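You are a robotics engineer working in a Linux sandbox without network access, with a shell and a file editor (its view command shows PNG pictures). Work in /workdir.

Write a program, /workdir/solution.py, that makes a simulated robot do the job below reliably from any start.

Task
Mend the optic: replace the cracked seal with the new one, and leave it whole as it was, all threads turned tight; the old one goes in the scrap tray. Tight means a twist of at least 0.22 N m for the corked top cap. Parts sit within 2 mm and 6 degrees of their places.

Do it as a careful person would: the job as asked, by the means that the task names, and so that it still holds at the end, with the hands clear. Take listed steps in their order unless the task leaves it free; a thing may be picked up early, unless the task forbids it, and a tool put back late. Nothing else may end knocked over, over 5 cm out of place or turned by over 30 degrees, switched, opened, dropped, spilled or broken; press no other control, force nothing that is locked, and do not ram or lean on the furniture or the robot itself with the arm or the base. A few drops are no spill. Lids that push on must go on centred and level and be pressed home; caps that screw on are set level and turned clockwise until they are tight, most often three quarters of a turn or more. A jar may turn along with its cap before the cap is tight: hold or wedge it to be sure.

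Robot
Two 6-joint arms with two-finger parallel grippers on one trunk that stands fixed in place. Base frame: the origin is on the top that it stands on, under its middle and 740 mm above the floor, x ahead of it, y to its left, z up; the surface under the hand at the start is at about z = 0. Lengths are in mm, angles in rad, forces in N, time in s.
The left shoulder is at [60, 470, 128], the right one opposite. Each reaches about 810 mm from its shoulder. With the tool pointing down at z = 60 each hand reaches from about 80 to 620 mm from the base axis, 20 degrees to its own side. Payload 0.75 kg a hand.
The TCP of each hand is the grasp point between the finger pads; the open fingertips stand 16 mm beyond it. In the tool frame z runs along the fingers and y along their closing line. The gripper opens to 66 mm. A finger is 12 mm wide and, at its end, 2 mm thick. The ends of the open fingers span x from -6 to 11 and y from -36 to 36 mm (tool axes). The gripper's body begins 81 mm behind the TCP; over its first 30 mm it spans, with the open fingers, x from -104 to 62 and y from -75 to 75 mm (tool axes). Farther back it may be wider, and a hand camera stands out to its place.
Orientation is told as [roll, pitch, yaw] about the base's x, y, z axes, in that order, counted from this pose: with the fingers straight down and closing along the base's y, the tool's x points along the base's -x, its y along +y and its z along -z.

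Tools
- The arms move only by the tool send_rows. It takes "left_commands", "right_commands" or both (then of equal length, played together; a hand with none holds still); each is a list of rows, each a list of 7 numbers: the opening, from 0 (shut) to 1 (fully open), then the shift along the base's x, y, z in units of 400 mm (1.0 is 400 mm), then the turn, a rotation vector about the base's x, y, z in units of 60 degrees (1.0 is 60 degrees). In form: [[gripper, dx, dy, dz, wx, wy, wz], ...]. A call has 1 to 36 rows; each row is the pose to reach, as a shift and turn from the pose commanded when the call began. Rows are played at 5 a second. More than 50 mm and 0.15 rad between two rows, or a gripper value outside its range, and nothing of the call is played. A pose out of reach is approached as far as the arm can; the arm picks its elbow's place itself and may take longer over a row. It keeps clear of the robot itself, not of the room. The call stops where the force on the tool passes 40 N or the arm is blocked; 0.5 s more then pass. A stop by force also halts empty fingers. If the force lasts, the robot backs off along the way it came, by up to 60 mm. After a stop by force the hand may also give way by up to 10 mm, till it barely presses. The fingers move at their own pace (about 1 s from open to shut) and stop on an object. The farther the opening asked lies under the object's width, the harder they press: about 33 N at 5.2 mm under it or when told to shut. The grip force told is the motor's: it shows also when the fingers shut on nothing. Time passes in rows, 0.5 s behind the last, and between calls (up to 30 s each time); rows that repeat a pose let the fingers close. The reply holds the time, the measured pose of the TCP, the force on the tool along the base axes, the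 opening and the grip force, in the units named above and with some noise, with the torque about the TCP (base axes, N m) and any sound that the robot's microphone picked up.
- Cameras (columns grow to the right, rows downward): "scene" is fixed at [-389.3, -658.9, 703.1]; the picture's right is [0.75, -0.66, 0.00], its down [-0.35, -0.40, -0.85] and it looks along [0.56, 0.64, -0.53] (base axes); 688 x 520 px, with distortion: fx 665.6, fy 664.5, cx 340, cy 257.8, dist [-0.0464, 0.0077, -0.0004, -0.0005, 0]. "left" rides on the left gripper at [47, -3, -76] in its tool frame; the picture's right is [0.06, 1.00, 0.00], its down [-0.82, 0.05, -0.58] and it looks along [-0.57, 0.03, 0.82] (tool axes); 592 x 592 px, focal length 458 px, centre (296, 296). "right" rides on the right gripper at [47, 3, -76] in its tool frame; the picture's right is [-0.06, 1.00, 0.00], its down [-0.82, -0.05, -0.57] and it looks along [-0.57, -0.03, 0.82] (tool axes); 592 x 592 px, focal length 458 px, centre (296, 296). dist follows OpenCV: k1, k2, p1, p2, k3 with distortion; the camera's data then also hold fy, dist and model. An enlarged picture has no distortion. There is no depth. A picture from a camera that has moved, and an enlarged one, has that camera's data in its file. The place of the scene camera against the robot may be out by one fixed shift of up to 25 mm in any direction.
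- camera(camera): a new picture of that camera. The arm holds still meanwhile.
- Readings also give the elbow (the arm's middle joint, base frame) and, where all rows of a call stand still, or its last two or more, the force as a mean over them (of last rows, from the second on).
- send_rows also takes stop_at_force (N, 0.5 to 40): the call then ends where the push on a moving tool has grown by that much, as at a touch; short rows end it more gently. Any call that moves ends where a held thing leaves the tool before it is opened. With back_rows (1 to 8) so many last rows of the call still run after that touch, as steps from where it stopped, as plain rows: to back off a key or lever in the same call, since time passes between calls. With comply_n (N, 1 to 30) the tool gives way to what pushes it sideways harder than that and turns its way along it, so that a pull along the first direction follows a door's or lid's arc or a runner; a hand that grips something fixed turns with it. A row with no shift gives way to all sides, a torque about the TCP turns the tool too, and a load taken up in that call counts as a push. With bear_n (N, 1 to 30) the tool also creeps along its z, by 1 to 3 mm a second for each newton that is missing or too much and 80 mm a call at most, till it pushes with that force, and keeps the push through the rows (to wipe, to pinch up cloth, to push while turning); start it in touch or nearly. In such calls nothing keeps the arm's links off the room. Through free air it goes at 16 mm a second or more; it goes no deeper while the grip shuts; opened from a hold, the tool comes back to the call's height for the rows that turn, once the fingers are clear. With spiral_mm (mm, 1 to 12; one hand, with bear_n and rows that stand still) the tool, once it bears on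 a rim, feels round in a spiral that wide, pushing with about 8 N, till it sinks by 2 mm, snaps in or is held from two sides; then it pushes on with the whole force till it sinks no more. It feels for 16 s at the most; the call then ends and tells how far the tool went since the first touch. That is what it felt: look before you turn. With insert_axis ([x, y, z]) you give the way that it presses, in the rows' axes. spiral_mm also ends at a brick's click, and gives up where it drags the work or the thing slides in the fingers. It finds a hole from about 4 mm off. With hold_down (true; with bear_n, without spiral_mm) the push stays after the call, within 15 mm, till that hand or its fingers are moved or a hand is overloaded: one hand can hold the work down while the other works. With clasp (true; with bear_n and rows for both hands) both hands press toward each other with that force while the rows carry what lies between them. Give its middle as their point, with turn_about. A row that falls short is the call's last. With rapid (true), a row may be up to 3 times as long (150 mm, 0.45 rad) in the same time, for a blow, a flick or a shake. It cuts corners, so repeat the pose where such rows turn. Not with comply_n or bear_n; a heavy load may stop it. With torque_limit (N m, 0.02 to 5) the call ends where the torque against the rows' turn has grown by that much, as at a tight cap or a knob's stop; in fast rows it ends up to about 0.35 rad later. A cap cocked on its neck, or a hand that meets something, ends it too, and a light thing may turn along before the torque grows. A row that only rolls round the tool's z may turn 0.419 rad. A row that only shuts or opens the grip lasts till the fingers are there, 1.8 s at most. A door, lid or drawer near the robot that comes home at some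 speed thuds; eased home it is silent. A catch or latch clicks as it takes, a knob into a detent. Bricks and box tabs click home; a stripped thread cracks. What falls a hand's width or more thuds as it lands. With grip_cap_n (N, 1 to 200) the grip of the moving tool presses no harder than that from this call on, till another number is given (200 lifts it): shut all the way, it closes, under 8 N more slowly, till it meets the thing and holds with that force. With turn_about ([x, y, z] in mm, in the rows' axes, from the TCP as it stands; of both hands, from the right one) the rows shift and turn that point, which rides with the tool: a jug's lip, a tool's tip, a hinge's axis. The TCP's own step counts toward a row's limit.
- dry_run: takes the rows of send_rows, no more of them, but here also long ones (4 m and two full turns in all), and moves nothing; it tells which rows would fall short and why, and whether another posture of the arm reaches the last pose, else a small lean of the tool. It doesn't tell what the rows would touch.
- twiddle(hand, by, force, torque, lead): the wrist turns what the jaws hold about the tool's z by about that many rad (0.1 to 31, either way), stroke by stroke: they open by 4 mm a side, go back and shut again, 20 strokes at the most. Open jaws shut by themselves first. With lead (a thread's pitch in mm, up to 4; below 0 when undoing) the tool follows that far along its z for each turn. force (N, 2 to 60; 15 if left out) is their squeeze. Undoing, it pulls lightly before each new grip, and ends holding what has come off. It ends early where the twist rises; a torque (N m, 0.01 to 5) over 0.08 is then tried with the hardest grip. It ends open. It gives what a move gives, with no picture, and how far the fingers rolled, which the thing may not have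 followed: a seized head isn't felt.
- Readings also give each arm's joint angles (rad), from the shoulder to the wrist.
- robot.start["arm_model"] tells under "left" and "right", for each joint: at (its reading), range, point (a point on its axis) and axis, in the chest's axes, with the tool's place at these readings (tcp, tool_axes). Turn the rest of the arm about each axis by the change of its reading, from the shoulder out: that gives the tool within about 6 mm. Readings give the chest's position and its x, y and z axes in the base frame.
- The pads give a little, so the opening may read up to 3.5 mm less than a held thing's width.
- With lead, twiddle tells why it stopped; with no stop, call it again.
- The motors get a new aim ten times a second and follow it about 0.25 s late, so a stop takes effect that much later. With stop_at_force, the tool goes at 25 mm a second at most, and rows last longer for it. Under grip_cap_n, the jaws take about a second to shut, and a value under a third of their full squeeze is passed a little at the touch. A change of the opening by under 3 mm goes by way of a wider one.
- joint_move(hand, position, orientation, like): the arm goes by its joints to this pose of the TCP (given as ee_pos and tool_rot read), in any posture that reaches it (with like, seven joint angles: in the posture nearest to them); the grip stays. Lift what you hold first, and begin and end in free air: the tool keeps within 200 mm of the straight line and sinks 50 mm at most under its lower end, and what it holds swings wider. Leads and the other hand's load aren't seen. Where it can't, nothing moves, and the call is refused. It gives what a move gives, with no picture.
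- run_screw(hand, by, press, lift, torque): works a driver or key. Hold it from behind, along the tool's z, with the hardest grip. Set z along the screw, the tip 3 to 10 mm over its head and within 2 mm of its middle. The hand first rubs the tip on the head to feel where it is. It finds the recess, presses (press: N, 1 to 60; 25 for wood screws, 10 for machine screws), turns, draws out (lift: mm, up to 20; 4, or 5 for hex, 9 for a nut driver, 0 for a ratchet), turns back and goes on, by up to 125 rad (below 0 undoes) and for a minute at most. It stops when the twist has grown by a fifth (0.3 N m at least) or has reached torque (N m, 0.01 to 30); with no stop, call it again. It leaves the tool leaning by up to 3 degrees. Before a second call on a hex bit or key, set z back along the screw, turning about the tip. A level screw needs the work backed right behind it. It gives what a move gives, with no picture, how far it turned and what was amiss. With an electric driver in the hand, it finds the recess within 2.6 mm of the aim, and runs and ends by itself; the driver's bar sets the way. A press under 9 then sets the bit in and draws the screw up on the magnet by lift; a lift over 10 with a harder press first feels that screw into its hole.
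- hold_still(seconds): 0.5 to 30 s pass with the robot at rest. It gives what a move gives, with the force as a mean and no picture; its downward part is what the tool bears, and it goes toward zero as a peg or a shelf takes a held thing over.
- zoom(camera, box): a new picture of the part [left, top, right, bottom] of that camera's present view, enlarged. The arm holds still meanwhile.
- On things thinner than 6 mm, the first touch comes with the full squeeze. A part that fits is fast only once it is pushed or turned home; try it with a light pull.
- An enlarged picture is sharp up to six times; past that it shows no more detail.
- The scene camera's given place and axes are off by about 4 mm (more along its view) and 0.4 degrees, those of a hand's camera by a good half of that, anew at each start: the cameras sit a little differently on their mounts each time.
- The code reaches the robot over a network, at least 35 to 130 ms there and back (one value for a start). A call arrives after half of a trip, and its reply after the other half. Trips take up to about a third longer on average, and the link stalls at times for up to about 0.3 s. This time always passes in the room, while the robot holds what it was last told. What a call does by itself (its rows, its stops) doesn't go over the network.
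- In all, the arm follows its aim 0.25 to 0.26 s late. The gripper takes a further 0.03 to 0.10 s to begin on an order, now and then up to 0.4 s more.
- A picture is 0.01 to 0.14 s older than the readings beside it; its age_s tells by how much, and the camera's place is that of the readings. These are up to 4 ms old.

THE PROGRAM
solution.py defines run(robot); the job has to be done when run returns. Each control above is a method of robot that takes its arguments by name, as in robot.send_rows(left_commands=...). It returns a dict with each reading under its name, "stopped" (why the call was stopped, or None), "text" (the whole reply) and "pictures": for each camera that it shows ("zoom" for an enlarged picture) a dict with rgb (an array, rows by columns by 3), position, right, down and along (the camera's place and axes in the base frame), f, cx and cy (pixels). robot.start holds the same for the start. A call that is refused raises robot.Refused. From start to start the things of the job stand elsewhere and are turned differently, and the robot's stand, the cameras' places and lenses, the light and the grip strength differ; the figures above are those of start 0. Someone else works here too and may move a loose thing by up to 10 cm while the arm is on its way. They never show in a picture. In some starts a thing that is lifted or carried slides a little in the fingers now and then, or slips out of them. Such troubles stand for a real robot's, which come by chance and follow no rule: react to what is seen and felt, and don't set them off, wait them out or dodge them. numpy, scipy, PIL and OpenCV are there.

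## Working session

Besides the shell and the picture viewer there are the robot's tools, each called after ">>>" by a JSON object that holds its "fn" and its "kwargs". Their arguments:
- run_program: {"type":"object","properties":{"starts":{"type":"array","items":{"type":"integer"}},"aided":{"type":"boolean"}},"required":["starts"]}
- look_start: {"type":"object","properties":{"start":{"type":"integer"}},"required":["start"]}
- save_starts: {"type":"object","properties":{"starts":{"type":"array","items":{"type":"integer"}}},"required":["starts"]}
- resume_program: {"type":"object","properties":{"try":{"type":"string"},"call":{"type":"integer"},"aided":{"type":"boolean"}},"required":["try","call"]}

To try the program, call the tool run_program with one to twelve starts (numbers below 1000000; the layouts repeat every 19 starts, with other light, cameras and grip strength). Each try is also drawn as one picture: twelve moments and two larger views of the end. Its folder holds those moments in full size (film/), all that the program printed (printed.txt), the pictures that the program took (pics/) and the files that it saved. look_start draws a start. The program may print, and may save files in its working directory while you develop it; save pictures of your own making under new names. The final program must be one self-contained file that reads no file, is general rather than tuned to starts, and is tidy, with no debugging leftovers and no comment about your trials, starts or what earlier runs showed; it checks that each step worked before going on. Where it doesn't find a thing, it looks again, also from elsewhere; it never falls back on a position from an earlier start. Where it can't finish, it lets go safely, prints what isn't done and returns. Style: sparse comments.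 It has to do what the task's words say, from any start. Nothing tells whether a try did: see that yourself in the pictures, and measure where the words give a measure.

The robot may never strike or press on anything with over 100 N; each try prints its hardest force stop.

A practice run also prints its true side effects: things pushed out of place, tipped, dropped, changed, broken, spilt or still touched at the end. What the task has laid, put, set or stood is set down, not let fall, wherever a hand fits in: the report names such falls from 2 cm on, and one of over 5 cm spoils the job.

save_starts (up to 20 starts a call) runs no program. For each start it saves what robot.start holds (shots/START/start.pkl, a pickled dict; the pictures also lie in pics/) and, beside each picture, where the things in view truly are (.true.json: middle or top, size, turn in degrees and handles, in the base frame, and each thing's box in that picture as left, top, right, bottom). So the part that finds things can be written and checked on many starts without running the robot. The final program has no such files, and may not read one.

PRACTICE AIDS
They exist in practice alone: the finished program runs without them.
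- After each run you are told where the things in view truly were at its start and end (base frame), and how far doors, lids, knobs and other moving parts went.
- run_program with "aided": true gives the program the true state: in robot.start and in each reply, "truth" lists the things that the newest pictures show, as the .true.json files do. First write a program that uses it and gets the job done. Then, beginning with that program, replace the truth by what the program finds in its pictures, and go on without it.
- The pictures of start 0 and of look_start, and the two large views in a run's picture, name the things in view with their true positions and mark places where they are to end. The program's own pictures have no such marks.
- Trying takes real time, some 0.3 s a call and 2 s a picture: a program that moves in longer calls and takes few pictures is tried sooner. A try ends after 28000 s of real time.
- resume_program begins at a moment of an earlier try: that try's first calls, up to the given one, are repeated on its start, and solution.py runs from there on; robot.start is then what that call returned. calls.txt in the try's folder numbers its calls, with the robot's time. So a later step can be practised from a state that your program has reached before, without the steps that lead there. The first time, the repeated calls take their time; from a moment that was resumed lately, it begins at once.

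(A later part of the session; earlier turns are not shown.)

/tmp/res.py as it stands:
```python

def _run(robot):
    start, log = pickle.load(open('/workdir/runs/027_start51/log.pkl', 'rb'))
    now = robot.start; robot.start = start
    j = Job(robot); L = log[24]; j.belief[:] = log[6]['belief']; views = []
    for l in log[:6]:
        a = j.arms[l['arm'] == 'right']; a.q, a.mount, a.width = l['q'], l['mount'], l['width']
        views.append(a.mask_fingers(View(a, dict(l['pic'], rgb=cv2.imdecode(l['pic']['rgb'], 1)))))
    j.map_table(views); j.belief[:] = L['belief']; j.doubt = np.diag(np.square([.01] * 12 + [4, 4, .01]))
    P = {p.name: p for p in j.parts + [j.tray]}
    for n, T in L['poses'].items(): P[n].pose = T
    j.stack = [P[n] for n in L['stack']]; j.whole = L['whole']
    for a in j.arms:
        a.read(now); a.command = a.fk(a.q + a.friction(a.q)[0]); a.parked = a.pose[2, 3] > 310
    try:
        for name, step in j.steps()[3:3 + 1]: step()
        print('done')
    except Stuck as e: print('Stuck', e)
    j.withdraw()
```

View /workdir/dev/m.png

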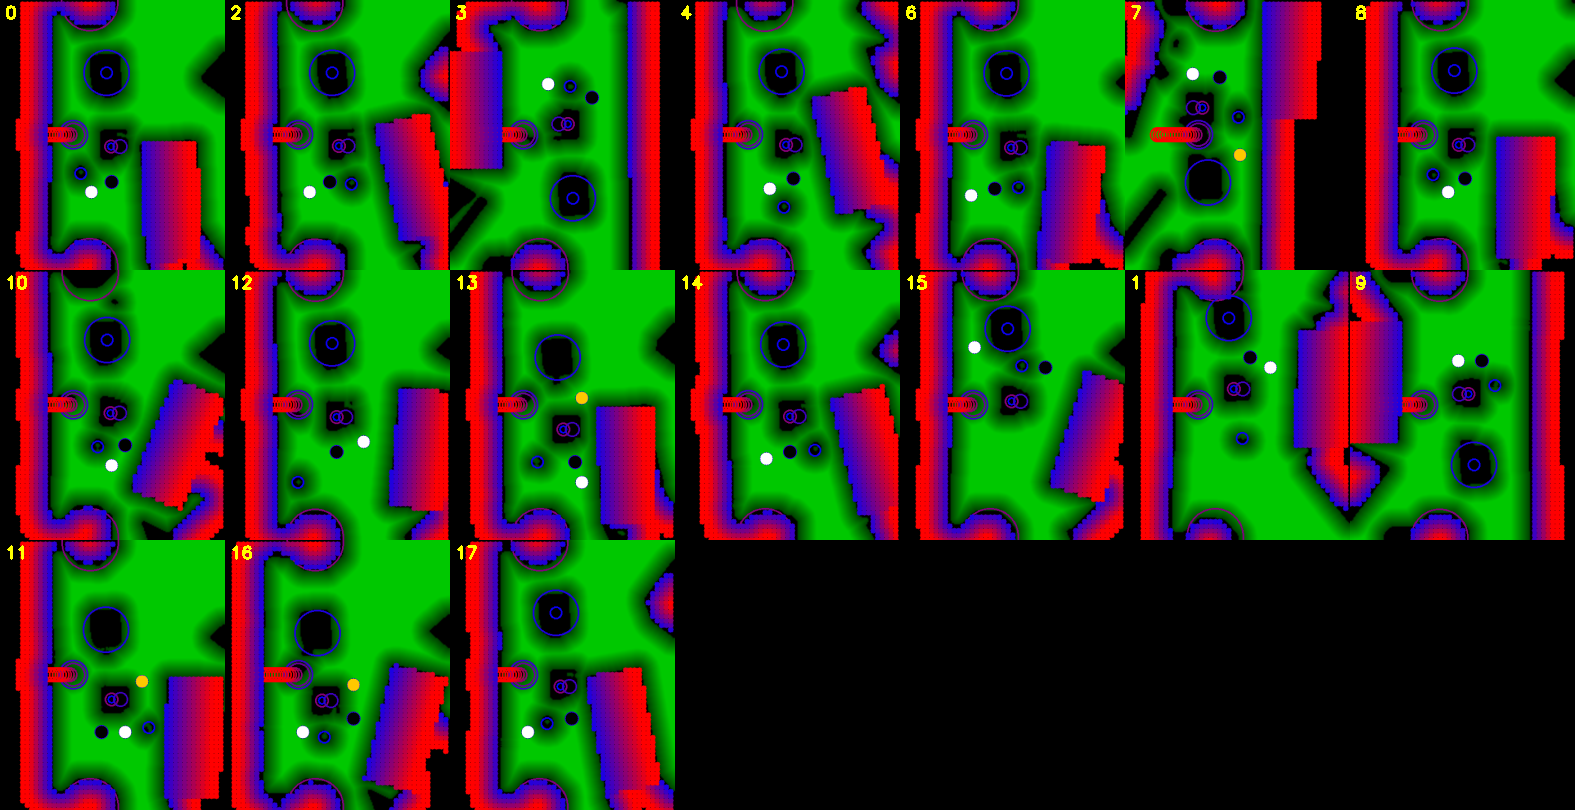

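```bash
cd /workdir && wc -l src/* && cat dev/build.sh dev/res.sh && cat src/b_arm.py
```

```text
  329 src/a_vision.py
  252 src/b_arm.py
  665 src/c_job.py
 1246 total
#!/bin/sh
cd /workdir
if [ "$1" = final ]; then cat src/a_vision.py src/b_arm.py src/c_job.py > solution.py; else cat src/a_vision.py src/b_arm.py src/c_job.py dev/dbg.py $1 > solution.py; fi
python -m py_compile solution.py && wc -l solution.py
#!/bin/sh
# res.sh RUN LOOK FIRST_STEP LAST_STEP : dev build that restores the state at that look; resume at the call it prints
cd /workdir
cat > /tmp/res.py <<X

def _run(robot):
    start, log = pickle.load(open('/workdir/runs/$1/log.pkl', 'rb'))
    now = robot.start; robot.start = start
    j = Job(robot); L = log[$2]; j.belief[:] = log[6]['belief']; views = []
    for l in log[:6]:
        a = j.arms[l['arm'] == 'right']; a.q, a.mount, a.width = l['q'], l['mount'], l['width']
        views.append(a.mask_fingers(View(a, dict(l['pic'], rgb=cv2.imdecode(l['pic']['rgb'], 1)))))
    j.map_table(views); j.belief[:] = L['belief']; j.doubt = np.diag(np.square([.01] * 12 + [4, 4, .01]))
    P = {p.name: p for p in j.parts + [j.tray]}
    for n, T in L['poses'].items(): P[n].pose = T
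    j.stack = [P[n] for n in L['stack']]; j.whole = L['whole']
    for a in j.arms:
        a.read(now); a.command = a.fk(a.q + a.friction(a.q)[0]); a.parked = a.pose[2, 3] > 310
    try:
        for name, step in j.steps()[$3:$4 + 1]: step()
        print('done')
    except Stuck as e: print('Stuck', e)
    j.withdraw()
X
dev/build.sh /tmp/res.py
python - <<Y
import pickle; print('call', pickle.load(open('/workdir/runs/$1/log.pkl','rb'))[1][$2]['call'])
Y
# The arms

JOINTS = [0, 1, 3, 4, 5, 6]
SHOULDER, WRIST = np.eye(6)[1], np.eye(6)[5]
FINGER = np.array([[-1.5, -.5, 16.5], [10, -.5, 16.5], [10, 2.5, 16.5], [15, 9, -4], [24, 32, -25],
                   [27, 30, -60], [-15, 30, -60], [-15, -.5, -60]])


def plumb(T):
    """Where the tool would be if it hung straight down from the wrist."""
    return carry(T, [0, 0, -203]) - [0, 0, 203]


def backed(T, distance):
    return T @ pose(p=(0, 0, -distance))


class Slipped(Exception):
    """The held part has left the fingers."""


class Stuck(Exception):
    """A step can't be finished."""


class Arm:
    """An arm whose joints have unknown offsets, and friction that the commands must cross."""

    def __init__(self, robot, name, offset):
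        model = robot.start['arm_model'][name]
        chest = np.array(robot.start['chest position'])
        self.robot, self.name, self.offset = robot, name, offset
        self.zero = np.array(model['at'])[JOINTS]
        self.points = np.array(model['point'])[JOINTS] + chest
        self.axes = unit(np.array(model['axis'])[JOINTS])
        self.home = pose_of_axes(model['tool_axes'], model['tcp'] + chest)
        self.base = self.points[0, :2]
        self.side = np.sign(self.base[1])
        camera = robot.start['pictures'][name]
        self.mount = inv(self.home) @ pose_of_axes([camera[k] for k in ('right', 'down', 'along')], camera['position'])
        self.opening, self.part, self.in_hand = 1., None, None
        self.parked = self.gauged = False
        self.read(robot.start)
        self.command = self.fk(self.q + .6 * self.friction(self.q)[0])

    def chain(self, q):
        """The tool's pose and its Jacobian."""
        R, t, axes, points = np.eye(3), np.zeros(3), [], []
        for axis, point, turn in zip(self.axes, self.points, spin(self.axes * (q - self.zero)[:, None])):
            axes.append(R @ axis)
            points.append(R @ point + t)
            R, t = R @ turn, t + R @ (point - turn @ point)
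        T = pose(R, t) @ self.home
        return T, np.vstack([np.cross(axes, T[:3, 3] - points).T, np.transpose(axes)])

    def fk(self, q):
        return self.chain(q)[0]

    def ik(self, goal, q):
        q = np.array(q, float)
        for _ in range(40):
            T, J = self.chain(q)
            step = np.linalg.solve(J, diff(goal, T))
            q[5] = wrap(q[5] + step[5])
            q[:5] += step[:5] / max(1, abs(step[:5]).max() / .3)
            if abs(step).max() < 1e-4:
                break
        return q

    @property
    def pose(self):
        return self.fk(self.q + self.offset)

    def joints(self, goal):
        """The readings at which the tool is truly at the goal, drawn in to what the arm can reach."""
        p = plumb(goal)
        out = p[:2] - self.base
        goal = pose(p=np.r_[unit(out) * min(0, self.reach(p[2]) + 8 - norm(out)), 0]) @ goal
        q = self.ik(goal, self.q + self.offset) - self.offset
        q[5] = wrap(q[5])
        return q

    @staticmethod
    def reach(z):
        """How far out the tool gets when it points down."""
        return np.sqrt(595 ** 2 - (z + 75) ** 2)

    def reaches(self, p):
        out = p[:2] - self.base
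        way = self.base + np.linspace(0, 1, 30)[:, None] * out
        past_mast = np.hypot(np.maximum(way[:, 0], 0), way[:, 1]).min()
        return 150 < norm(out) < self.reach(p[2]) - 8 and past_mast > 55

    def bearing(self, p):
        """The yaw at which the last joint is in the middle of its range."""
        return np.arctan2(p[1] - self.base[1], p[0] - self.base[0])

    def polar(self, T):
        """Bearing, distance and height of a tool pose, its twist from that bearing and its pitch."""
        p = T[:3, 3]
        return np.r_[self.bearing(p), norm(p[:2] - self.base), p[2], wrap(heading(T) - self.bearing(p)), np.arcsin(T[2, 0])]

    def of_polar(self, bearing, distance, z, twist, pitch):
        return upright([*self.base, z], bearing) @ upright([distance, 0, 0], twist) @ pose(DOWN @ spin([0, pitch, 0]))

    def read(self, reply):
        R = Rotation.from_euler('xyz', reply[self.name + '_tool_rot']).as_matrix() @ DOWN
        self.q = self.ik(pose(R, reply[self.name + '_ee_pos']), np.array(reply[self.name + '_joint angles'])[JOINTS])
        self.width = reply[self.name + '_width']
        self.twist = reply[self.name + '_moment'][2]

    def friction(self, q):
        """Middle and half-width of the band of commands within which each joint stays still."""
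        sag = norm(self.fk(q)[:2, 3] - self.base) / 23
        return np.array([[0, -sag, -6, 0, 0, 0], [3.5, sag + 3, 9, 3.5, 4.5, 4]]) / 1000

    def rows(self, poses):
        steps = [diff(T, self.command) for T in poses]
        return {self.name + '_commands': [[self.opening, *map(float, np.r_[d[:3] / 400, d[3:] * 3 / np.pi])]
                                          for d in steps]}

    def play(self, poses, **options):
        """Command these poses in turn; False if the call was cut short."""
        self.parked, fine = False, [self.command]
        for T in poses:
            start, d = fine[-1], diff(T, fine[-1])
            n = int(max(norm(d[:3]) / 48, norm(d[3:]) / .145)) + 1
            fine += [shifted(start, d * (k + 1) / n) for k in range(n)]
        for k in range(1, len(fine), 21):
            reply = self.robot.send_rows(**self.rows(fine[k:k + 21]), **options)
            self.read(reply)
            cut_short = reply['stopped'] or 'out of reach' in reply['text']
            self.command = self.fk(self.q) if cut_short else fine[k:k + 21][-1]
            if self.part and self.width < 30:
                raise Slipped
            if cut_short:
                return False
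        return True

    def relax(self):
        return self.play([self.fk(self.q + self.friction(self.q)[0])])

    def follow(self, path):
        """Go through these readings, leading each joint by its friction, and learn from the miss."""
        start = q = self.q
        way, poses = np.zeros(6), []
        for aim in path:
            way, q = np.clip(way + (aim - q) / .003, -1, 1), aim
            middle, half = self.friction(q)
            poses.append(self.fk(q + middle + way * half))
        if not self.play(poses + poses[-1:] * 2 + [self.fk(q + middle)]):
            return False
        moved = (abs(way) > .5) | (abs(self.q - start) > .004)
        self.command = self.fk(q + middle - .5 * moved * np.clip(q - self.q, -.04, .04))
        return True

    def route(self, goals, step=25):
        """Readings along straight lines through the goals; the last joint keeps within its range."""
        path = [self.q]
        for goal in goals:
            q, end = path[-1], self.joints(goal)
            start, turn = self.fk(q), (end - q) * WRIST
            d = diff(self.fk(end - turn), start)
            n = int(max(norm(d[:3]) / step, (norm(d[3:]) + norm(turn)) / .12)) + 1
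            for k in range(1, n + 1):
                q = self.ik(shifted(start, d * k / n), q)
                path.append(q + turn * k / n)
        return path[1:]

    def move(self, *goals, step=25):
        return self.follow(self.route(goals, step))

    def swing(self, q, dz):
        """The turn of the shoulder alone that changes the height by dz."""
        return SHOULDER * dz / self.chain(q)[1][2, 1]

    def goto(self, goal, tolerance, above=0., step=25):
        """Stand about this far above the goal, such that the shoulder alone lowers the tool to it.

        The last millimetres are made with the wrist, which has the least friction.
        """
        aim = self.joints(goal) + self.offset
        aim = self.fk(aim + self.swing(aim, above))
        for _ in range(8):
            q, height = self.q + self.offset, self.pose[2, 3] - goal[2, 3]
            landing, J = self.chain(q - self.swing(q, height))
            d = diff(goal, landing)
            if norm(d[:2]) > max(4, tolerance) or norm(d[3:]) > .03 or abs(height - above) > 12:
                if not self.move(aim, step=step):
                    return False
            elif not -3 < height - above < 5:
                self.creep(aim[2, 3])
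            elif norm(d[:2]) > tolerance:
                self.follow([self.q + np.r_[0, 0, 0, np.linalg.solve(J[:2, 3:5], d[:2]), 0]])
            else:
                break
        return norm(d[:2]) < 2 * tolerance

    def creep(self, z, push=7):
        """Go to height z by the shoulder alone; False if it is held up with the command `push` ahead."""
        q, start, asked = self.q, self.pose[2, 3], -2.
        way = np.sign(z - start)
        middle, half = self.friction(q)
        edge = q + middle + half * np.sign(self.swing(q, way))
        for _ in range(14):
            left, lag = way * (z - self.pose[2, 3]), asked - way * (self.pose[2, 3] - start)
            if left < .7 or lag > push - .5:
                break
            asked += min(max(.7 * left, 1), push - lag, 8)
            if not self.play([self.fk(edge + self.swing(q, way * asked))] * 3):
                break
        self.relax()
        return way * (z - self.pose[2, 3]) < 1.5

    def roll(self, angle, dz=0., **options):
        """Turn the last joint alone, clockwise as seen from above, and go dz along the fingers."""
        n = int(abs(angle) / .13) + 1
        d = np.r_[self.command[:3, 2] * dz, self.command[:3, 2] * angle]
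        poses = [shifted(self.command, d * (k + 1) / n) for k in range(n)]
        return self.play(poses + poses[-1:], **options)

    def close(self, force):
        self.opening = 0.
        self.play([self.command] * 2, grip_cap_n=force)

    def open(self, opening=1.):
        self.opening, self.part = opening, None
        self.play([self.command] * 2)

    def can_play(self, way, also=()):
        """Whether the robot's own body leaves room for this way, and then for these poses."""
        path = self.route(way)
        path = path[::-(len(path) // 20 + 1)][::-1] + [self.joints(T) for T in also]
        return 'short' not in self.robot.dry_run(**self.rows(map(self.fk, path)))['text']

    def picture(self):
        return View(self, self.robot.camera(camera=self.name)['pictures'][self.name])

    def mask_fingers(self, view):
        for side in (-1, 1):
            view.hide((FINGER + [0, self.width / 2, 0]) * [1, side, 1])
        return view

    def calibrate_mount(self):
        """Find how the camera sits from where it sees the open fingers."""
        view, sigma = View(self, self.robot.start['pictures'][self.name]), [5, 5, 5, .008, .008, .008]
        fits = [fit(view, raised(inv(self.mount), dz), finger_edges, sigma, 30, self.mount[:3, 3]) for dz in (-5, 0, 5)]
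        T, score, _ = max(fits, key=lambda result: result[1])
        if score > .6:
            self.mount = inv(T)
```

```bash
cd /workdir && cat src/c_job.py
```

```text
# The things, and what the robot knows of them

STEM_TOP = 131
PITCH = 1.3
TURNS = 3.2
TIGHT = .45
CELL = 4
TABLE = np.stack(np.meshgrid(np.arange(-260., 540, CELL), np.arange(-480., 480, CELL), [0.]), -1)[:, :, 0]
MAST = [(0, 0, 50, 55), (0, 0, 40, 105)] + [(24 - .32 * z, 0, 24, z + 30) for z in range(110, 560, 30)]
HAND = np.array([(x, y * side, z) for side in (-1, 1) for x, y, z in (
    (4, 10, 16), (4, 36, 16), (4, 46, -10), (4, 58, -35), (18, 75, -81), (-18, 75, -81), (20, 45, -81),
    (-20, 45, -81), (-45, 22, -81), (-75, 22, -81), (-104, 14, -81), (62, 14, -70), (38, 20, -70))])
PITCHES = [(0, 0), (.45, 35), (-.55, 45)]
SLIDES = [(0, 0, dz, 0, tilt, 0) for dz, tilt in ((-4, 0), (0, .14), (0, -.14), (-8, 0), (3, 0))]
MISFITS = [(x, y, 1.5, -y / 35, x / 35, 0) for x, y, _ in circle(3.5, 0, 6)]
OPTIC_PROBES = [('brown', np.vstack([circle(5, 150, 4), circle(4, 158, 3)]), 1), ('dark', circle(17, 130, 8), 1),
                ('pale', circle(36, 6, 8), .8), ('table', circle(92, 0, 16), 1)]


class Thing:
    def __init__(self, name, edges, probes, radius, height, yaws=(0.,)):
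        self.name, self.edges, self.probes, self.yaws = name, edges, probes, yaws
        self.radius, self.height = radius, height
        self.pose = None


class Part(Thing):
    """`seat` is its height on the optic, `lead` how far above that it first meets it, `hold` its place in the hand."""

    def __init__(self, name, edges, probes, radius, height, seat, lead, hold, squeeze):
        super().__init__(name, edges, probes + [('table', circle(34, 0), .6)], radius, height)
        self.seat, self.lead, self.hold, self.squeeze = seat, lead, pose(DOWN, hold), squeeze
        self.off = np.zeros(3)
        self.hull = np.vstack([circle(radius + 1.5, -1), circle(radius + 1.5, height + 1)])

    def held(self, pitch):
        """Its place in a hand that is pitched about its fingertips."""
        tip = np.array([self.hold[0, 3], 0, 16])
        return pose(spin([0, -pitch, 0]), tip + [-4 * pitch, 0, 2.5 * abs(pitch)]) @ pose(p=-tip) @ self.hold


def seal(name, tone, colour, depth):
    return Part(name, seal_edges(tone), [(colour, circle(17.5, 7), 1)], 21.6, 11, 70, 9, (4, 0, depth), 20)


def depth_map(mask):
    return cv2.distanceTransform(mask, cv2.DIST_L2, 5) * CELL


def find_leaflet(bare, pale):
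    """The middle of the edge from which the leaflet leans back, along its y; bare table lies on three sides."""
    evidence = np.float32(pale & ~bare) - bare
    around = np.stack(np.meshgrid(*[np.arange(-280., 281, CELL)] * 2), -1)
    matches = []
    for yaw in np.arange(90) * np.pi / 45:
        x, y = np.moveaxis(around @ spin([0, 0, yaw])[:2, :2], -1, 0)
        inside = np.minimum(y, 210 - abs(x))
        outline = np.sign(inside) * (abs(inside) < 25) * (y < 150)
        score = cv2.filter2D(evidence, -1, outline, borderType=cv2.BORDER_CONSTANT)
        matches.append((score.max(), upright(TABLE.reshape(-1, 3)[score.argmax()], yaw)))
    return max(matches, key=lambda match: match[0])[1]


class Scene:
    def __init__(self, robot):
        self.belief = np.zeros(15)  # joint offsets left and right; x, y and yaw of the optic
        self.doubt = np.diag(np.square([.04] * 12 + [100, 100, 1]))
        self.arms = [Arm(robot, 'left', self.belief[:6]), Arm(robot, 'right', self.belief[6:12])]
        self.cap = Part('cap', cap_edges, [('brown', circle(4, 36, 5), 1), ('dark', circle(18, 12), 1)],
                        22.6, 39.2, 120, 11, (1.2, 0, 19.5), 25)
        self.tube = Part('tube', tube_edges, [('glass', np.vstack([circle(18, z, 8) for z in (8, 22, 38)]), 1)],
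                         20.1, 42, 78, 3, (4, 0, 28), 22)
        self.old, self.new = seal('cracked seal', BROWN, 'brown', 18.7), seal('new seal', BLUE, 'blue', 17.3)
        self.tray = Thing('scrap tray', tray_edges, [('red', oblong(60, 40, 24, 16), 1), ('table', oblong(80, 60, 20, 8), .6)],
                          80, 28, np.arange(10) * np.pi / 10)
        self.parts = [self.cap, self.tube, self.old, self.new]
        self.stack = [self.old, self.tube, self.cap]
        self.whole = True
        self.walls, self.open_table = np.zeros((0, 4)), None

    @property
    def optic(self):
        return upright([*self.belief[12:14], 0], self.belief[14])

    def stand_edges(self):
        return optic_edges(self.old in self.stack or self.new in self.stack, self.tube in self.stack,
                           self.cap in self.stack, self.whole)

    def edges_at(self, thing, T):
        return seal_edges(-RED) if thing is self.old and self.in_tray(T) else thing.edges

    def learn(self, view, seen, info, resting=None):
        """Kalman update from a fit of the optic, or of a loose thing that rests level at a known height."""
        arm = view.arm
        own = slice(0, 6) if arm is self.arms[0] else slice(6, 12)
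        told = [0, 1, 2, 3, 4, 5] if resting is None else [2, 3, 4]
        near = resting is None and norm(seen[:3, 3]) < 330

        def miss(x):
            thing = upright([x[12], x[13], 0], x[14]) if resting is None else resting
            return diff(inv(arm.fk(view.q + x[own]) @ arm.mount @ seen) @ thing, np.eye(4))[told]

        noise = inv(info + np.diag([1e-4] * 3 + [1] * 3))[np.ix_(told, told)]
        x = self.belief
        for _ in range(3):
            now = miss(x)
            J = np.transpose([(miss(x + d) - now) / 1e-5 for d in np.eye(15) * 1e-5])
            spread = inv(J @ self.doubt @ J.T + noise + J[:, own] @ J[:, own].T * (.001 if near else .006) ** 2)
            surprise = now + J @ (self.belief - x)
            gain = self.doubt @ J.T @ spread
            x = self.belief - gain @ surprise
        if surprise @ spread @ surprise > 80:
            return False
        self.belief[:] = x
        self.doubt -= gain @ J @ self.doubt
        self.doubt[own, own] += np.eye(6) * .0005 ** 2
        return True

    def gauge(self, view):
        guess, edges = inv(view.pose) @ self.optic, self.stand_edges()
        best = fit(view, guess, edges, [4, 4, 4, .015, .015, .015], 12, (0, 0, 60))
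        for p in [(0, 0, 0), *circle(12, 0, 6), *circle(24, 0, 10)]:
            if best[1] > .7:
                break
            wide = fit(view, guess @ pose(p=p), edges, [12, 12, 15, .05, .05, .05], 30, (0, 0, 60))
            best = max(best, wide, key=lambda result: result[1])
        return best[1] > .5 and self.learn(view, best[0], best[2])

    def look(self, arm):
        """Take a picture, and measure the held part and the optic in it."""
        view = arm.mask_fingers(arm.picture())
        if arm.part:
            seen, score = refit(view, inv(arm.mount) @ arm.in_hand, self.edges_at(arm.part, arm.pose),
                                [2, .8, 3, .02, .04, .001], (0, 0, arm.part.hold[2, 3] - 12), SLIDES)
            if score > .5:
                arm.in_hand = arm.mount @ seen
            view.hide(carry(arm.in_hand, arm.part.hull))
        if self.open_table is not None and apart(arm.pose, self.optic) < 70:
            arm.gauged = self.gauge(view)
        return view

    def find(self, views, thing):
        """Look for a loose thing on the table, first where it was; True if its pose is now known."""
        def guesses():
            if thing.pose is not None and thing is not self.tray:
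                yield from ((view, thing.pose) for view in views)
            places = [(worth, view, T) for view in views for yaw in thing.yaws
                      for worth, T in view.candidates(thing.probes, TABLE, yaw) if self.may_lie_at(thing, T)]
            yield from (place[1:] for place in sorted(places, key=lambda place: -place[0])[:12])

        sigma, best = [12, 12, 6, .03, .03, .3 if thing is self.tray else .001], (None, .5)
        for view, guess in guesses():
            result = fit(view, inv(view.pose) @ guess, self.edges_at(thing, guess), sigma, 30)
            best = (*result, view) if result[1] > best[1] else best
            if best[1] > .75:
                break
        if best[0] is None:
            return False
        seen, _, info, view = best
        found = view.pose @ seen
        self.learn(view, seen, info, upright([*found[:2, 3], self.ground(found, thing)], heading(found)))
        thing.pose = upright((view.pose @ seen)[:3, 3], heading(found))
        return True

    def may_lie_at(self, thing, T):
        others = [part.pose for part in self.loose(self.parts) if part is not thing and thing is not self.tray]
        on_wall = np.any((norm(self.walls[:, :2] - T[:2, 3], axis=1) < 12) & (self.walls[:, 3] > 55))
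        return not on_wall and all(apart(T, other) > 30 for other in others + [self.optic])

    def loose(self, things):
        held = [arm.part for arm in self.arms]
        return [thing for thing in things if thing.pose is not None and thing not in self.stack + held]

    def ground(self, T, thing):
        if thing is not self.tray and self.in_tray(T):
            return 4.
        x, y, _ = carry(inv(self.optic), T[:3, 3])
        return 6. * (abs(x - 10) < 50 and abs(y) < 55)

    def in_tray(self, T):
        return self.tray.pose is not None and np.all(abs(carry(inv(self.tray.pose), T[:3, 3])[:2]) < [50, 30])

    def find_optic(self, views):
        places = [(worth, view, T[:3, 3]) for view in views
                  for worth, T in view.candidates(OPTIC_PROBES, TABLE, least=.1)[:1]]
        yaws = np.arange(12) * np.pi / 6
        for _, view, p in sorted(places, key=lambda place: -place[0]):
            seen, score, info = max((fit(view, inv(view.pose) @ upright(p, yaw), self.stand_edges(),
                                         [20, 20, 20, .08, .08, .3], 20, (0, 0, 100)) for yaw in yaws),
                                    key=lambda result: result[1])
            if score > .65:
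                if len(yaws) > 1:
                    self.belief[12:] = *(view.pose @ seen)[:2, 3], heading(view.pose @ seen)
                self.learn(view, seen, info)
                yaws = [self.belief[14]]
        for part in self.stack:
            part.pose = raised(self.optic, part.seat)
        return len(yaws) == 1

    def map_table(self, views):
        """Find the bare table and the leaflet, and take wide stretches of anything else for walls."""
        bare, pale = (np.max([view.colour_at(name, TABLE) for view in views], 0) > .5 for name in ('table', 'pale'))
        other = ~bare & (norm(TABLE - self.optic[:3, 3], axis=-1) > 85) & (norm(TABLE, axis=-1) > 85)
        other = cv2.morphologyEx(cv2.medianBlur(np.uint8(other), 7), cv2.MORPH_OPEN, disc(16))
        top = 3 * depth_map(other)
        x, y, _ = np.moveaxis(carry(inv(find_leaflet(bare, pale)), TABLE), -1, 0)
        top = np.where((abs(x) < 212) & (y > 0) & (y < 200), 25 + 1.4 * y, top * (top < 360))
        self.open_table = depth_map(cv2.medianBlur(np.uint8(bare & (top == 0)), 5))
        wall = top[::4, ::4] > 24
        self.walls = np.c_[TABLE[::4, ::4][wall][:, :2], np.full(wall.sum(), 10), top[::4, ::4][wall].clip(None, 270)]

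    def obstacles(self, skip):
        """Upright cylinders: x, y, radius and top."""
        found = MAST + [(*arm.base, 100, 130) for arm in self.arms]
        if 'optic' not in skip:
            stand = [(0, 23, 135), (0, 12, 165 if self.cap in self.stack else 0), (32, 24, 62)]
            found += [(*carry(self.optic, [x, 0, 0])[:2], r, top) for x, r, top in stand]
        if self.tray in skip:
            found += [(x, y, 4, self.tray.height) for x, y, _ in carry(self.tray.pose, oblong(64, 44, 0, 40))]
        found += [(*thing.pose[:2, 3], thing.radius, thing.height)
                  for thing in self.loose(self.parts + [self.tray]) if thing not in skip]
        return np.vstack([found, self.walls])

    def gaps(self, arm, hands, skip=()):
        """The gaps, sideways and upward, between the points of each hand pose and each obstacle."""
        points = np.vstack([HAND, carry(arm.in_hand, circle(22, 0, 8))]) if arm.part else HAND
        P = np.array([carry(hand, points) for hand in hands])[:, :, None]
        C = self.obstacles(skip)
        C = C[norm(C[:, None, :2] - np.array(hands)[:, :2, 3], axis=-1).min(1) < C[:, 2] + 170]
        return np.hypot(P[..., 0] - C[:, 0], P[..., 1] - C[:, 1]) - C[:, 2], P[..., 2] - C[:, 3]

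    def room(self, arm, hands, skip=()):
        return np.maximum(*self.gaps(arm, hands, skip)).min((1, 2), initial=60)

    def rate_yaws(self, arm, p, hold, skip):
        """The yaws with which a hand can work on a part at p, each with its room and its merit."""
        twists = np.linspace(-2.8, 2.8, 41)
        yaws = arm.bearing(p) + twists
        room = self.room(arm, [upright(p, yaw) @ inv(hold) for yaw in yaws], skip)
        merit = np.minimum(room, 40) + 3 * np.minimum(room - 12, 0) - 4 * abs(twists - arm.polar(arm.pose)[3])
        return list(zip(yaws, room, merit))

    def best_yaw(self, arm, p, hold, skip):
        return max(self.rate_yaws(arm, p, hold, skip), key=lambda rating: rating[2])[:2]

    def free_spot(self, arm, users, avoid=()):
        """A place on the bare table near the hand, within reach of the users; the middle is kept for hand-overs."""
        spots, width = TABLE[::3, ::3].reshape(-1, 3), self.open_table[::3, ::3].ravel()
        cost = norm(spots[:, :2] - arm.pose[:2, 3], axis=1) / 2 + 3 * np.maximum(0, 55 - width)
        cost += 2 * np.clip(130 - abs(spots[:, 1]), 0, 80) * (len(users) == 1)
        for centre, distance in [((0, 0), 200)] + [(other.base, 250) for other in self.arms]:
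            cost += 2 * np.maximum(0, distance - norm(spots[:, :2] - centre, axis=1))
        for x, y, r, top in self.obstacles(())[:-len(self.walls) or None]:
            cost += 5 * np.maximum(0, r + (100 if top > 90 else 55) - np.hypot(spots[:, 0] - x, spots[:, 1] - y))
        for p in avoid:
            cost += 1e3 * (norm(spots - p, axis=1) < 70)
        choices = [k for k in np.argsort(cost)
                   if width[k] > 28 and all(user.reaches(spots[k] + [0, 0, 130]) for user in users)][:40]
        if not choices:
            raise Stuck('there is no free place on the table')
        rooms = [min(self.best_yaw(user, spots[k], arm.in_hand, ())[1] for user in users) for k in choices]
        return spots[choices[np.argmin(cost[choices] - 8 * np.minimum(rooms, 30))]]


# The work

class Job(Scene):
    def plan_way(self, arm, goal):
        """Poses on to the goal, no higher than the things on the way demand, and round the mast if need be."""
        for other in self.arms:
            if other is not arm and not other.parked:
                self.park(other)
        # a pitched hand comes and goes along its fingers
        start, end = (backed(T, 110 * (abs(T[2, 0]) > .2)) for T in (arm.pose, goal))
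        a, b = arm.polar(start), arm.polar(end)
        hub = arm.polar(pose(p=[170, *(start + end)[1:3, 3] / 2]))[:3]
        plans, margin = [], 14 if arm.gauged else 28
        for corners in ([a, b], [a, np.r_[hub, a[3:]], np.r_[hub, b[3:]], b]):
            way = np.vstack([np.linspace(c, d, 2 + int(max(abs(d - c) * [c[1] / 18, .055, .055, 9, 9])))
< truncated lines 280-325 >
...views)
                if all([thing.pose is not None or self.find(views, thing) for thing in (self.tray, self.new)]):
                    return
        raise Stuck('the optic, the tray or the new seal is not to be found')

    def search(self, thing):
        if not any(self.find(views, thing) for views in self.lookouts()):
            raise Stuck('the %s is not to be found' % thing.name)

    def approach(self, arm, hand):
        """Go to a pose over the optic, from higher up unless the hand is sure of where the optic is."""
        for height in (55, 90, 30):
            if not arm.gauged:
                self.travel(arm, raised(hand, height))
                self.look(arm)
            if arm.gauged:
                self.travel(arm, hand)
                view = self.look(arm)
                if arm.gauged:
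                    return view
        raise Stuck('the optic is not to be made out')

    def sight(self, arm, part, view=None):
        """Measure a part from above it."""
        view = view or self.look(arm)
        if part not in self.stack:
            return self.find([view], part)
        seat = raised(self.optic, part.seat)
        seen, score = refit(view, inv(view.pose) @ seat, part.edges, [2, 2, 3, .04, .04, .001],
                            (0, 0, part.height / 2), MISFITS)
        part.pose = view.pose @ seen if score > .5 else seat
        part.off = (part.pose - seat)[:3, 3]
        return score > .5

    def hover(self, T):
        """Where the tool waits over a place."""
        if apart(T, self.optic) > 25:
            return np.r_[T[:2, 3], 85]
        return np.r_[T[:2, 3], 190 if self.cap in self.stack else 165]

    def plan_grasp(self, part, goal, tried):
        """The arm, yaw and pitch with which to take a part; the hand is pitched only in a tight corner."""
        p, mounted = part.pose[:3, 3], part in self.stack
        rise = self.hover(part.pose)[2] - p[2] - part.hold[2, 3]
        options = []
        for arm in self.arms:
            handicap = 30 * (not arm.reaches(goal)) + max(norm(place[:2] - arm.base) for place in (p, goal)) / 4
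            for pitch, cost in PITCHES[:1 if mounted else None]:
                for yaw, room, merit in self.rate_yaws(arm, p, part.held(pitch), ['optic' if mounted else part]):
                    hand = upright(p, yaw) @ inv(part.held(pitch))
                    merit -= handicap + cost + 10 * sum(np.all(abs(diff(hand, T)) < [8] * 3 + [.2] * 3) for T in tried)
                    if arm.reaches(plumb(backed(hand, rise))):
                        options.append((merit, arm, yaw, pitch, room, hand))
        for leeway in (5, 1):
            for _, arm, yaw, pitch, room, hand in sorted(options, key=lambda option: -option[0])[:60]:
                near = [pose(p=d) @ hand for z in (30, -5) for d in circle(leeway, z, 5)]
                roomy = room > 30 and norm(p[:2] - arm.base) > 230
                if roomy or arm.can_play(self.plan_way(arm, backed(hand, rise)), near):
                    tried.append(hand)
                    return arm, yaw, pitch
        raise Stuck('the %s is out of reach' % part.name)

    def take(self, arm, part, yaw, pitch):
        """Grasp a part and lift it clear; False if that has to be tried anew."""
        mounted, was, hold = part in self.stack, part.pose, part.held(pitch)
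        stroke = mounted and part is self.cap and self.stroke(arm)
        yaw, high = stroke[0] if stroke else yaw, self.hover(was)[2]

        def grasp(z=None):
            hand = upright(part.pose[:3, 3], yaw) @ inv(hold)
            return hand if z is None else backed(hand, z - hand[2, 3])

        def retreat():
            arm.open()
            arm.move(backed(arm.pose, high - arm.pose[2, 3]))
            return False

        if mounted:
            self.sight(arm, part, self.approach(arm, grasp(high)))
        else:
            self.travel(arm, grasp(high))
            if not self.sight(arm, part):
                self.search(part)
                return False
        if apart(was, part.pose) > 25:
            return False
        arm.goto(grasp(high - 10), 3)
        if not arm.goto(grasp(), 3, 12, 12):
            return retreat()
        was = part.pose
        seen = self.sight(arm, part)
        if not (arm.gauged if mounted else seen) or apart(was, part.pose) > 8:
            return retreat()
        if stroke:
            self.unscrew(arm, *stroke)
        else:
            arm.goto(grasp(), .8, 10)
            arm.creep(grasp()[2, 3], 4)
            arm.close(part.squeeze)
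        if abs(arm.width - 2 * part.radius + 2) > 5:
            return retreat()
        seen, low = inv(arm.pose) @ part.pose, arm.pose[2, 3]
        if not arm.creep(low + part.lead + 3, 12) and mounted:
            part.hold[2, 3] += .7  # the fingertips may have caught what is below
            arm.creep(low, 4)
            return retreat()
        arm.part, arm.in_hand = part, pose(hold[:3, :3], seen[:3, 3] * [1, 0, 1])
        if mounted:
            self.stack.remove(part)
        arm.move(raised(arm.pose, (STEM_TOP + 14 if mounted else 25) - (arm.pose @ arm.in_hand)[2, 3]), step=10)
        self.look(arm)
        return True

    def lay(self, arm, p, skip=()):
        """Set the held part down at p; False if something lies there."""
        part = arm.part
        yaw = self.best_yaw(arm, p, arm.in_hand, skip)[0]
        self.travel(arm, raised(upright(p, yaw) @ inv(arm.in_hand), 45 if skip else 25))
        self.look(arm)
        hand = upright(p, yaw) @ inv(arm.in_hand)
        arm.goto(hand, 3, 12, 8)
        arm.creep(hand[2, 3] - 15, 4)
        rest = arm.pose @ arm.in_hand
        if rest[2, 3] > p[2] + 8:
            arm.move(raised(arm.pose, 30))
            return False
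        part.pose = upright(rest[:3, 3], yaw)
        arm.open(.85)
        arm.move(raised(arm.pose, self.hover(rest)[2] - arm.pose[2, 3]), step=15)
        arm.open()
        return True

    def lay_aside(self, arm, users=None):
        tried = []
        while len(tried) < 4:
            tried.append(self.free_spot(arm, users or [arm], tried))
            part = arm.part
            if self.lay(arm, tried[-1]):
                self.sight(arm, part)
                return True
        raise Stuck('the %s can not be set down' % arm.part.name)

    def inspect_tray(self, arm):
        for height in (150, 175, 130):
            was = self.tray.pose
            yaw = self.best_yaw(arm, was[:3, 3], self.old.hold, [self.tray, self.old])[0]
            self.travel(arm, upright(was[:3, 3], yaw) @ pose(DOWN, (-45, 0, height)))
            view = self.look(arm)
            if not self.find([view], self.tray):
                self.search(self.tray)
            elif apart(was, self.tray.pose) < 30:
                break
        return view

    def scrap(self, arm):
        self.inspect_tray(arm)
        if arm.reaches(self.hover(self.tray.pose)) and self.lay(arm, np.r_[self.tray.pose[:2, 3], 4], [self.tray]):
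            if not self.find([self.inspect_tray(arm)], self.old):
                self.search(self.old)
            return self.in_tray(self.old.pose)
        self.lay_aside(arm)
        return False

    def seat(self, arm, yaw, height):
        """Lower the held part over the stem till it rests at this height; False if it won't."""
        part = arm.part
        aside = self.new.off[:2] / 2 * (part is self.tube)

        def hand(z, shift=0):
            return upright([*self.optic[:2, 3] + aside + shift, z], yaw) @ inv(arm.in_hand)

        self.approach(arm, hand(STEM_TOP + 14))
        arm.goto(hand(STEM_TOP + 12), 1.5)
        meet = part.seat + part.lead
        arm.goto(hand(meet), 2, 6, 8)
        for shift in ([0, 0], [0, 0], [1.5, 0], [-.8, 1.3], [-.8, -1.3]):
            self.look(arm)
            if lean(pose(DOWN) @ arm.in_hand) > (.07 if part is self.cap else .15):
                break
            arm.goto(hand(meet, shift), .5, 6)
            arm.creep(hand(height - 8)[2, 3], 5)
            if arm.pose[2, 3] < hand(height + 2.5)[2, 3]:
                self.look(arm)
                rest = arm.pose @ arm.in_hand
                if rest[2, 3] < height + 2 and lean(rest) < .07:
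                    return True
            arm.creep(hand(meet + 6)[2, 3], 12)
        arm.move(raised(arm.pose, STEM_TOP + 14 - (arm.pose @ arm.in_hand)[2, 3]), step=10)
        return False

    def is_seated(self, arm, part, tolerance):
        for rise in (30, 25):
            arm.move(raised(arm.pose, rise), step=10)
            if self.sight(arm, part) and max(norm(part.off[:2]), abs(part.off[2]), 30 * lean(part.pose)) < tolerance:
                return True
        return False

    def fit_on(self, arm):
        part = arm.part
        yaw = self.best_yaw(arm, raised(self.optic, part.seat)[:3, 3], arm.in_hand, ['optic'])[0]
        if not self.seat(arm, yaw, part.seat):
            self.lay_aside(arm)
            return False
        arm.open()
        self.stack.append(part)
        return self.is_seated(arm, part, 1.7)

    def stroke(self, arm):
        """The two yaws between which the hand has room to turn the cap."""
        p = raised(self.optic, self.cap.seat)[:3, 3]
        yaws = arm.bearing(p) + np.linspace(-2.8, 2.8, 57)
        hands = [upright(p, yaw) @ inv(self.cap.hold) for yaw in yaws]
        room = self.room(arm, hands, ['optic'])
        for span in (36, 30, 26, 22, 18, 14, 10, 6):
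            least = np.array([room[k:k + span + 1].min() for k in range(57 - span)])
            first = np.argmax(np.minimum(least, 40) - .05 * abs(np.arange(57 - span) - 28 + span / 2))
            if least[first] > 30 or least[first] > 5 and arm.can_play(hands[first:first + span + 1:2]):
                break
        return yaws[first], yaws[first + span]

    def grip_cap(self, arm, yaw, height):
        hand = upright([*self.optic[:2, 3], height], yaw) @ inv(self.cap.hold)
        if abs(arm.pose[2, 3] - hand[2, 3]) > 2:
            arm.goto(hand, .8, 7)
            arm.creep(hand[2, 3], 4)
        arm.goto(raised(hand, arm.pose[2, 3] - hand[2, 3]), .8)
        arm.close(self.cap.squeeze)

    def unscrew(self, arm, first, last):
        """Undo the cap stroke by stroke, till it follows a light pull."""
        height = self.cap.pose[2, 3]
        self.whole = False
        for _ in range(int(7 * 2 * np.pi / (last - first))):
            self.grip_cap(arm, first, height)
            rise = PITCH * (last - first) / (2 * np.pi)
            arm.roll(first - last, -rise)
            height = min(height + rise, self.cap.seat + PITCH * TURNS)
            self.cap.pose = raised(self.optic, height)
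            z = arm.pose[2, 3]
            if arm.creep(z + 6, 5):
                self.cap.pose = raised(self.cap.pose, arm.pose[2, 3] - z)
                return
            arm.open()
            arm.roll(last - first)
        raise Stuck('the cap does not come off')

    def screw_on(self, arm):
        first, last = self.stroke(arm)
        if not self.seat(arm, last, self.cap.seat + PITCH * TURNS):
            self.lay_aside(arm)
            return False
        arm.part = None
        self.stack.append(self.cap)
        turns, drag = 0, .1
        while True:
            start = arm.q[5]
            free = arm.roll(last - first, PITCH * (last - first) / (2 * np.pi), torque_limit=.3)
            tight = (not free or arm.twist > drag + .15) and self.tighten(arm, drag + TIGHT)
            drag = drag if turns or not free else arm.twist
            turned = abs(arm.q[5] - start)
            turns += turned / (2 * np.pi)
            arm.open()
            if tight or turns > 2 * TURNS:
                return self.is_seated(arm, self.cap, 3) and tight and turns > TURNS - .7
            arm.roll(-turned)
            self.grip_cap(arm, last, self.cap.seat + PITCH * max(0, TURNS - turns))

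    def tighten(self, arm, twist):
        """Turn on in small steps till the cap bears this twist."""
        arm.close(33)
        for _ in range(8):
            if arm.twist > twist or abs(arm.q[5]) > 2.97:
                break
            arm.roll(np.clip((twist + .08 - arm.twist) / 2, .04, .12))
        return arm.twist > twist

    def recover(self, arm):
        """Find a part that has slipped out of the hand."""
        part, lost = arm.part, arm.pose
        arm.open()
        part.pose = upright([*lost[:2, 3], 0])
        if apart(lost, self.optic) < 12:
            self.stack.append(part)
            arm.move(raised(lost, self.hover(lost)[2] - lost[2, 3]), step=10)
            if self.sight(arm, part):
                return
            self.stack.remove(part)
        self.search(part)

    def bring(self, part, deliver, target=None):
        """Take a part and deliver it, by way of the table if it needs the other hand or a straight grip."""
        tried = []
        while len(tried) < 10:
            goal = self.hover(part.pose if target is None else target())
            arm, yaw, pitch = self.plan_grasp(part, goal, tried)
            try:
                if not self.take(arm, part, yaw, pitch):
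                    continue
                if target and not arm.reaches(goal):
                    self.lay_aside(arm, self.arms)
                elif pitch:
                    self.lay_aside(arm)
                elif deliver(arm):
                    return
            except Slipped:
                self.recover(arm)
        raise Stuck('the %s does not go where it should' % part.name)

    def steps(self):
        def optic():
            return self.optic

        return [('find the things', self.survey),
                ('take the cap off', lambda: self.bring(self.cap, self.lay_aside)),
                ('take the tube off', lambda: self.bring(self.tube, self.lay_aside)),
                ('scrap the cracked seal', lambda: self.bring(self.old, self.scrap, lambda: self.tray.pose)),
                ('fit the new seal', lambda: self.bring(self.new, self.fit_on, optic)),
                ('fit the tube', lambda: self.bring(self.tube, self.fit_on, optic)),
                ('screw the cap tight', lambda: self.bring(self.cap, self.screw_on, optic))]

    def withdraw(self):
        """Set down what is still held and take the hands away."""
        for arm in sorted(self.arms, key=lambda arm: arm.parked):
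            for action in (lambda: arm.part and self.lay_aside(arm), arm.open, lambda: arm.parked or self.park(arm)):
                try:
                    action()
                except (Stuck, Slipped, arm.robot.Refused):
                    pass


def run(robot):
    job = Job(robot)
    steps = job.steps()
    try:
        while steps:
            steps[0][1]()
            steps.pop(0)
        print('The optic is mended.')
    except (Stuck, Slipped, robot.Refused) as trouble:
        print('Stopped: %s. Not done: %s.' % (trouble, ', '.join(name for name, _ in steps)))
    job.withdraw()
```

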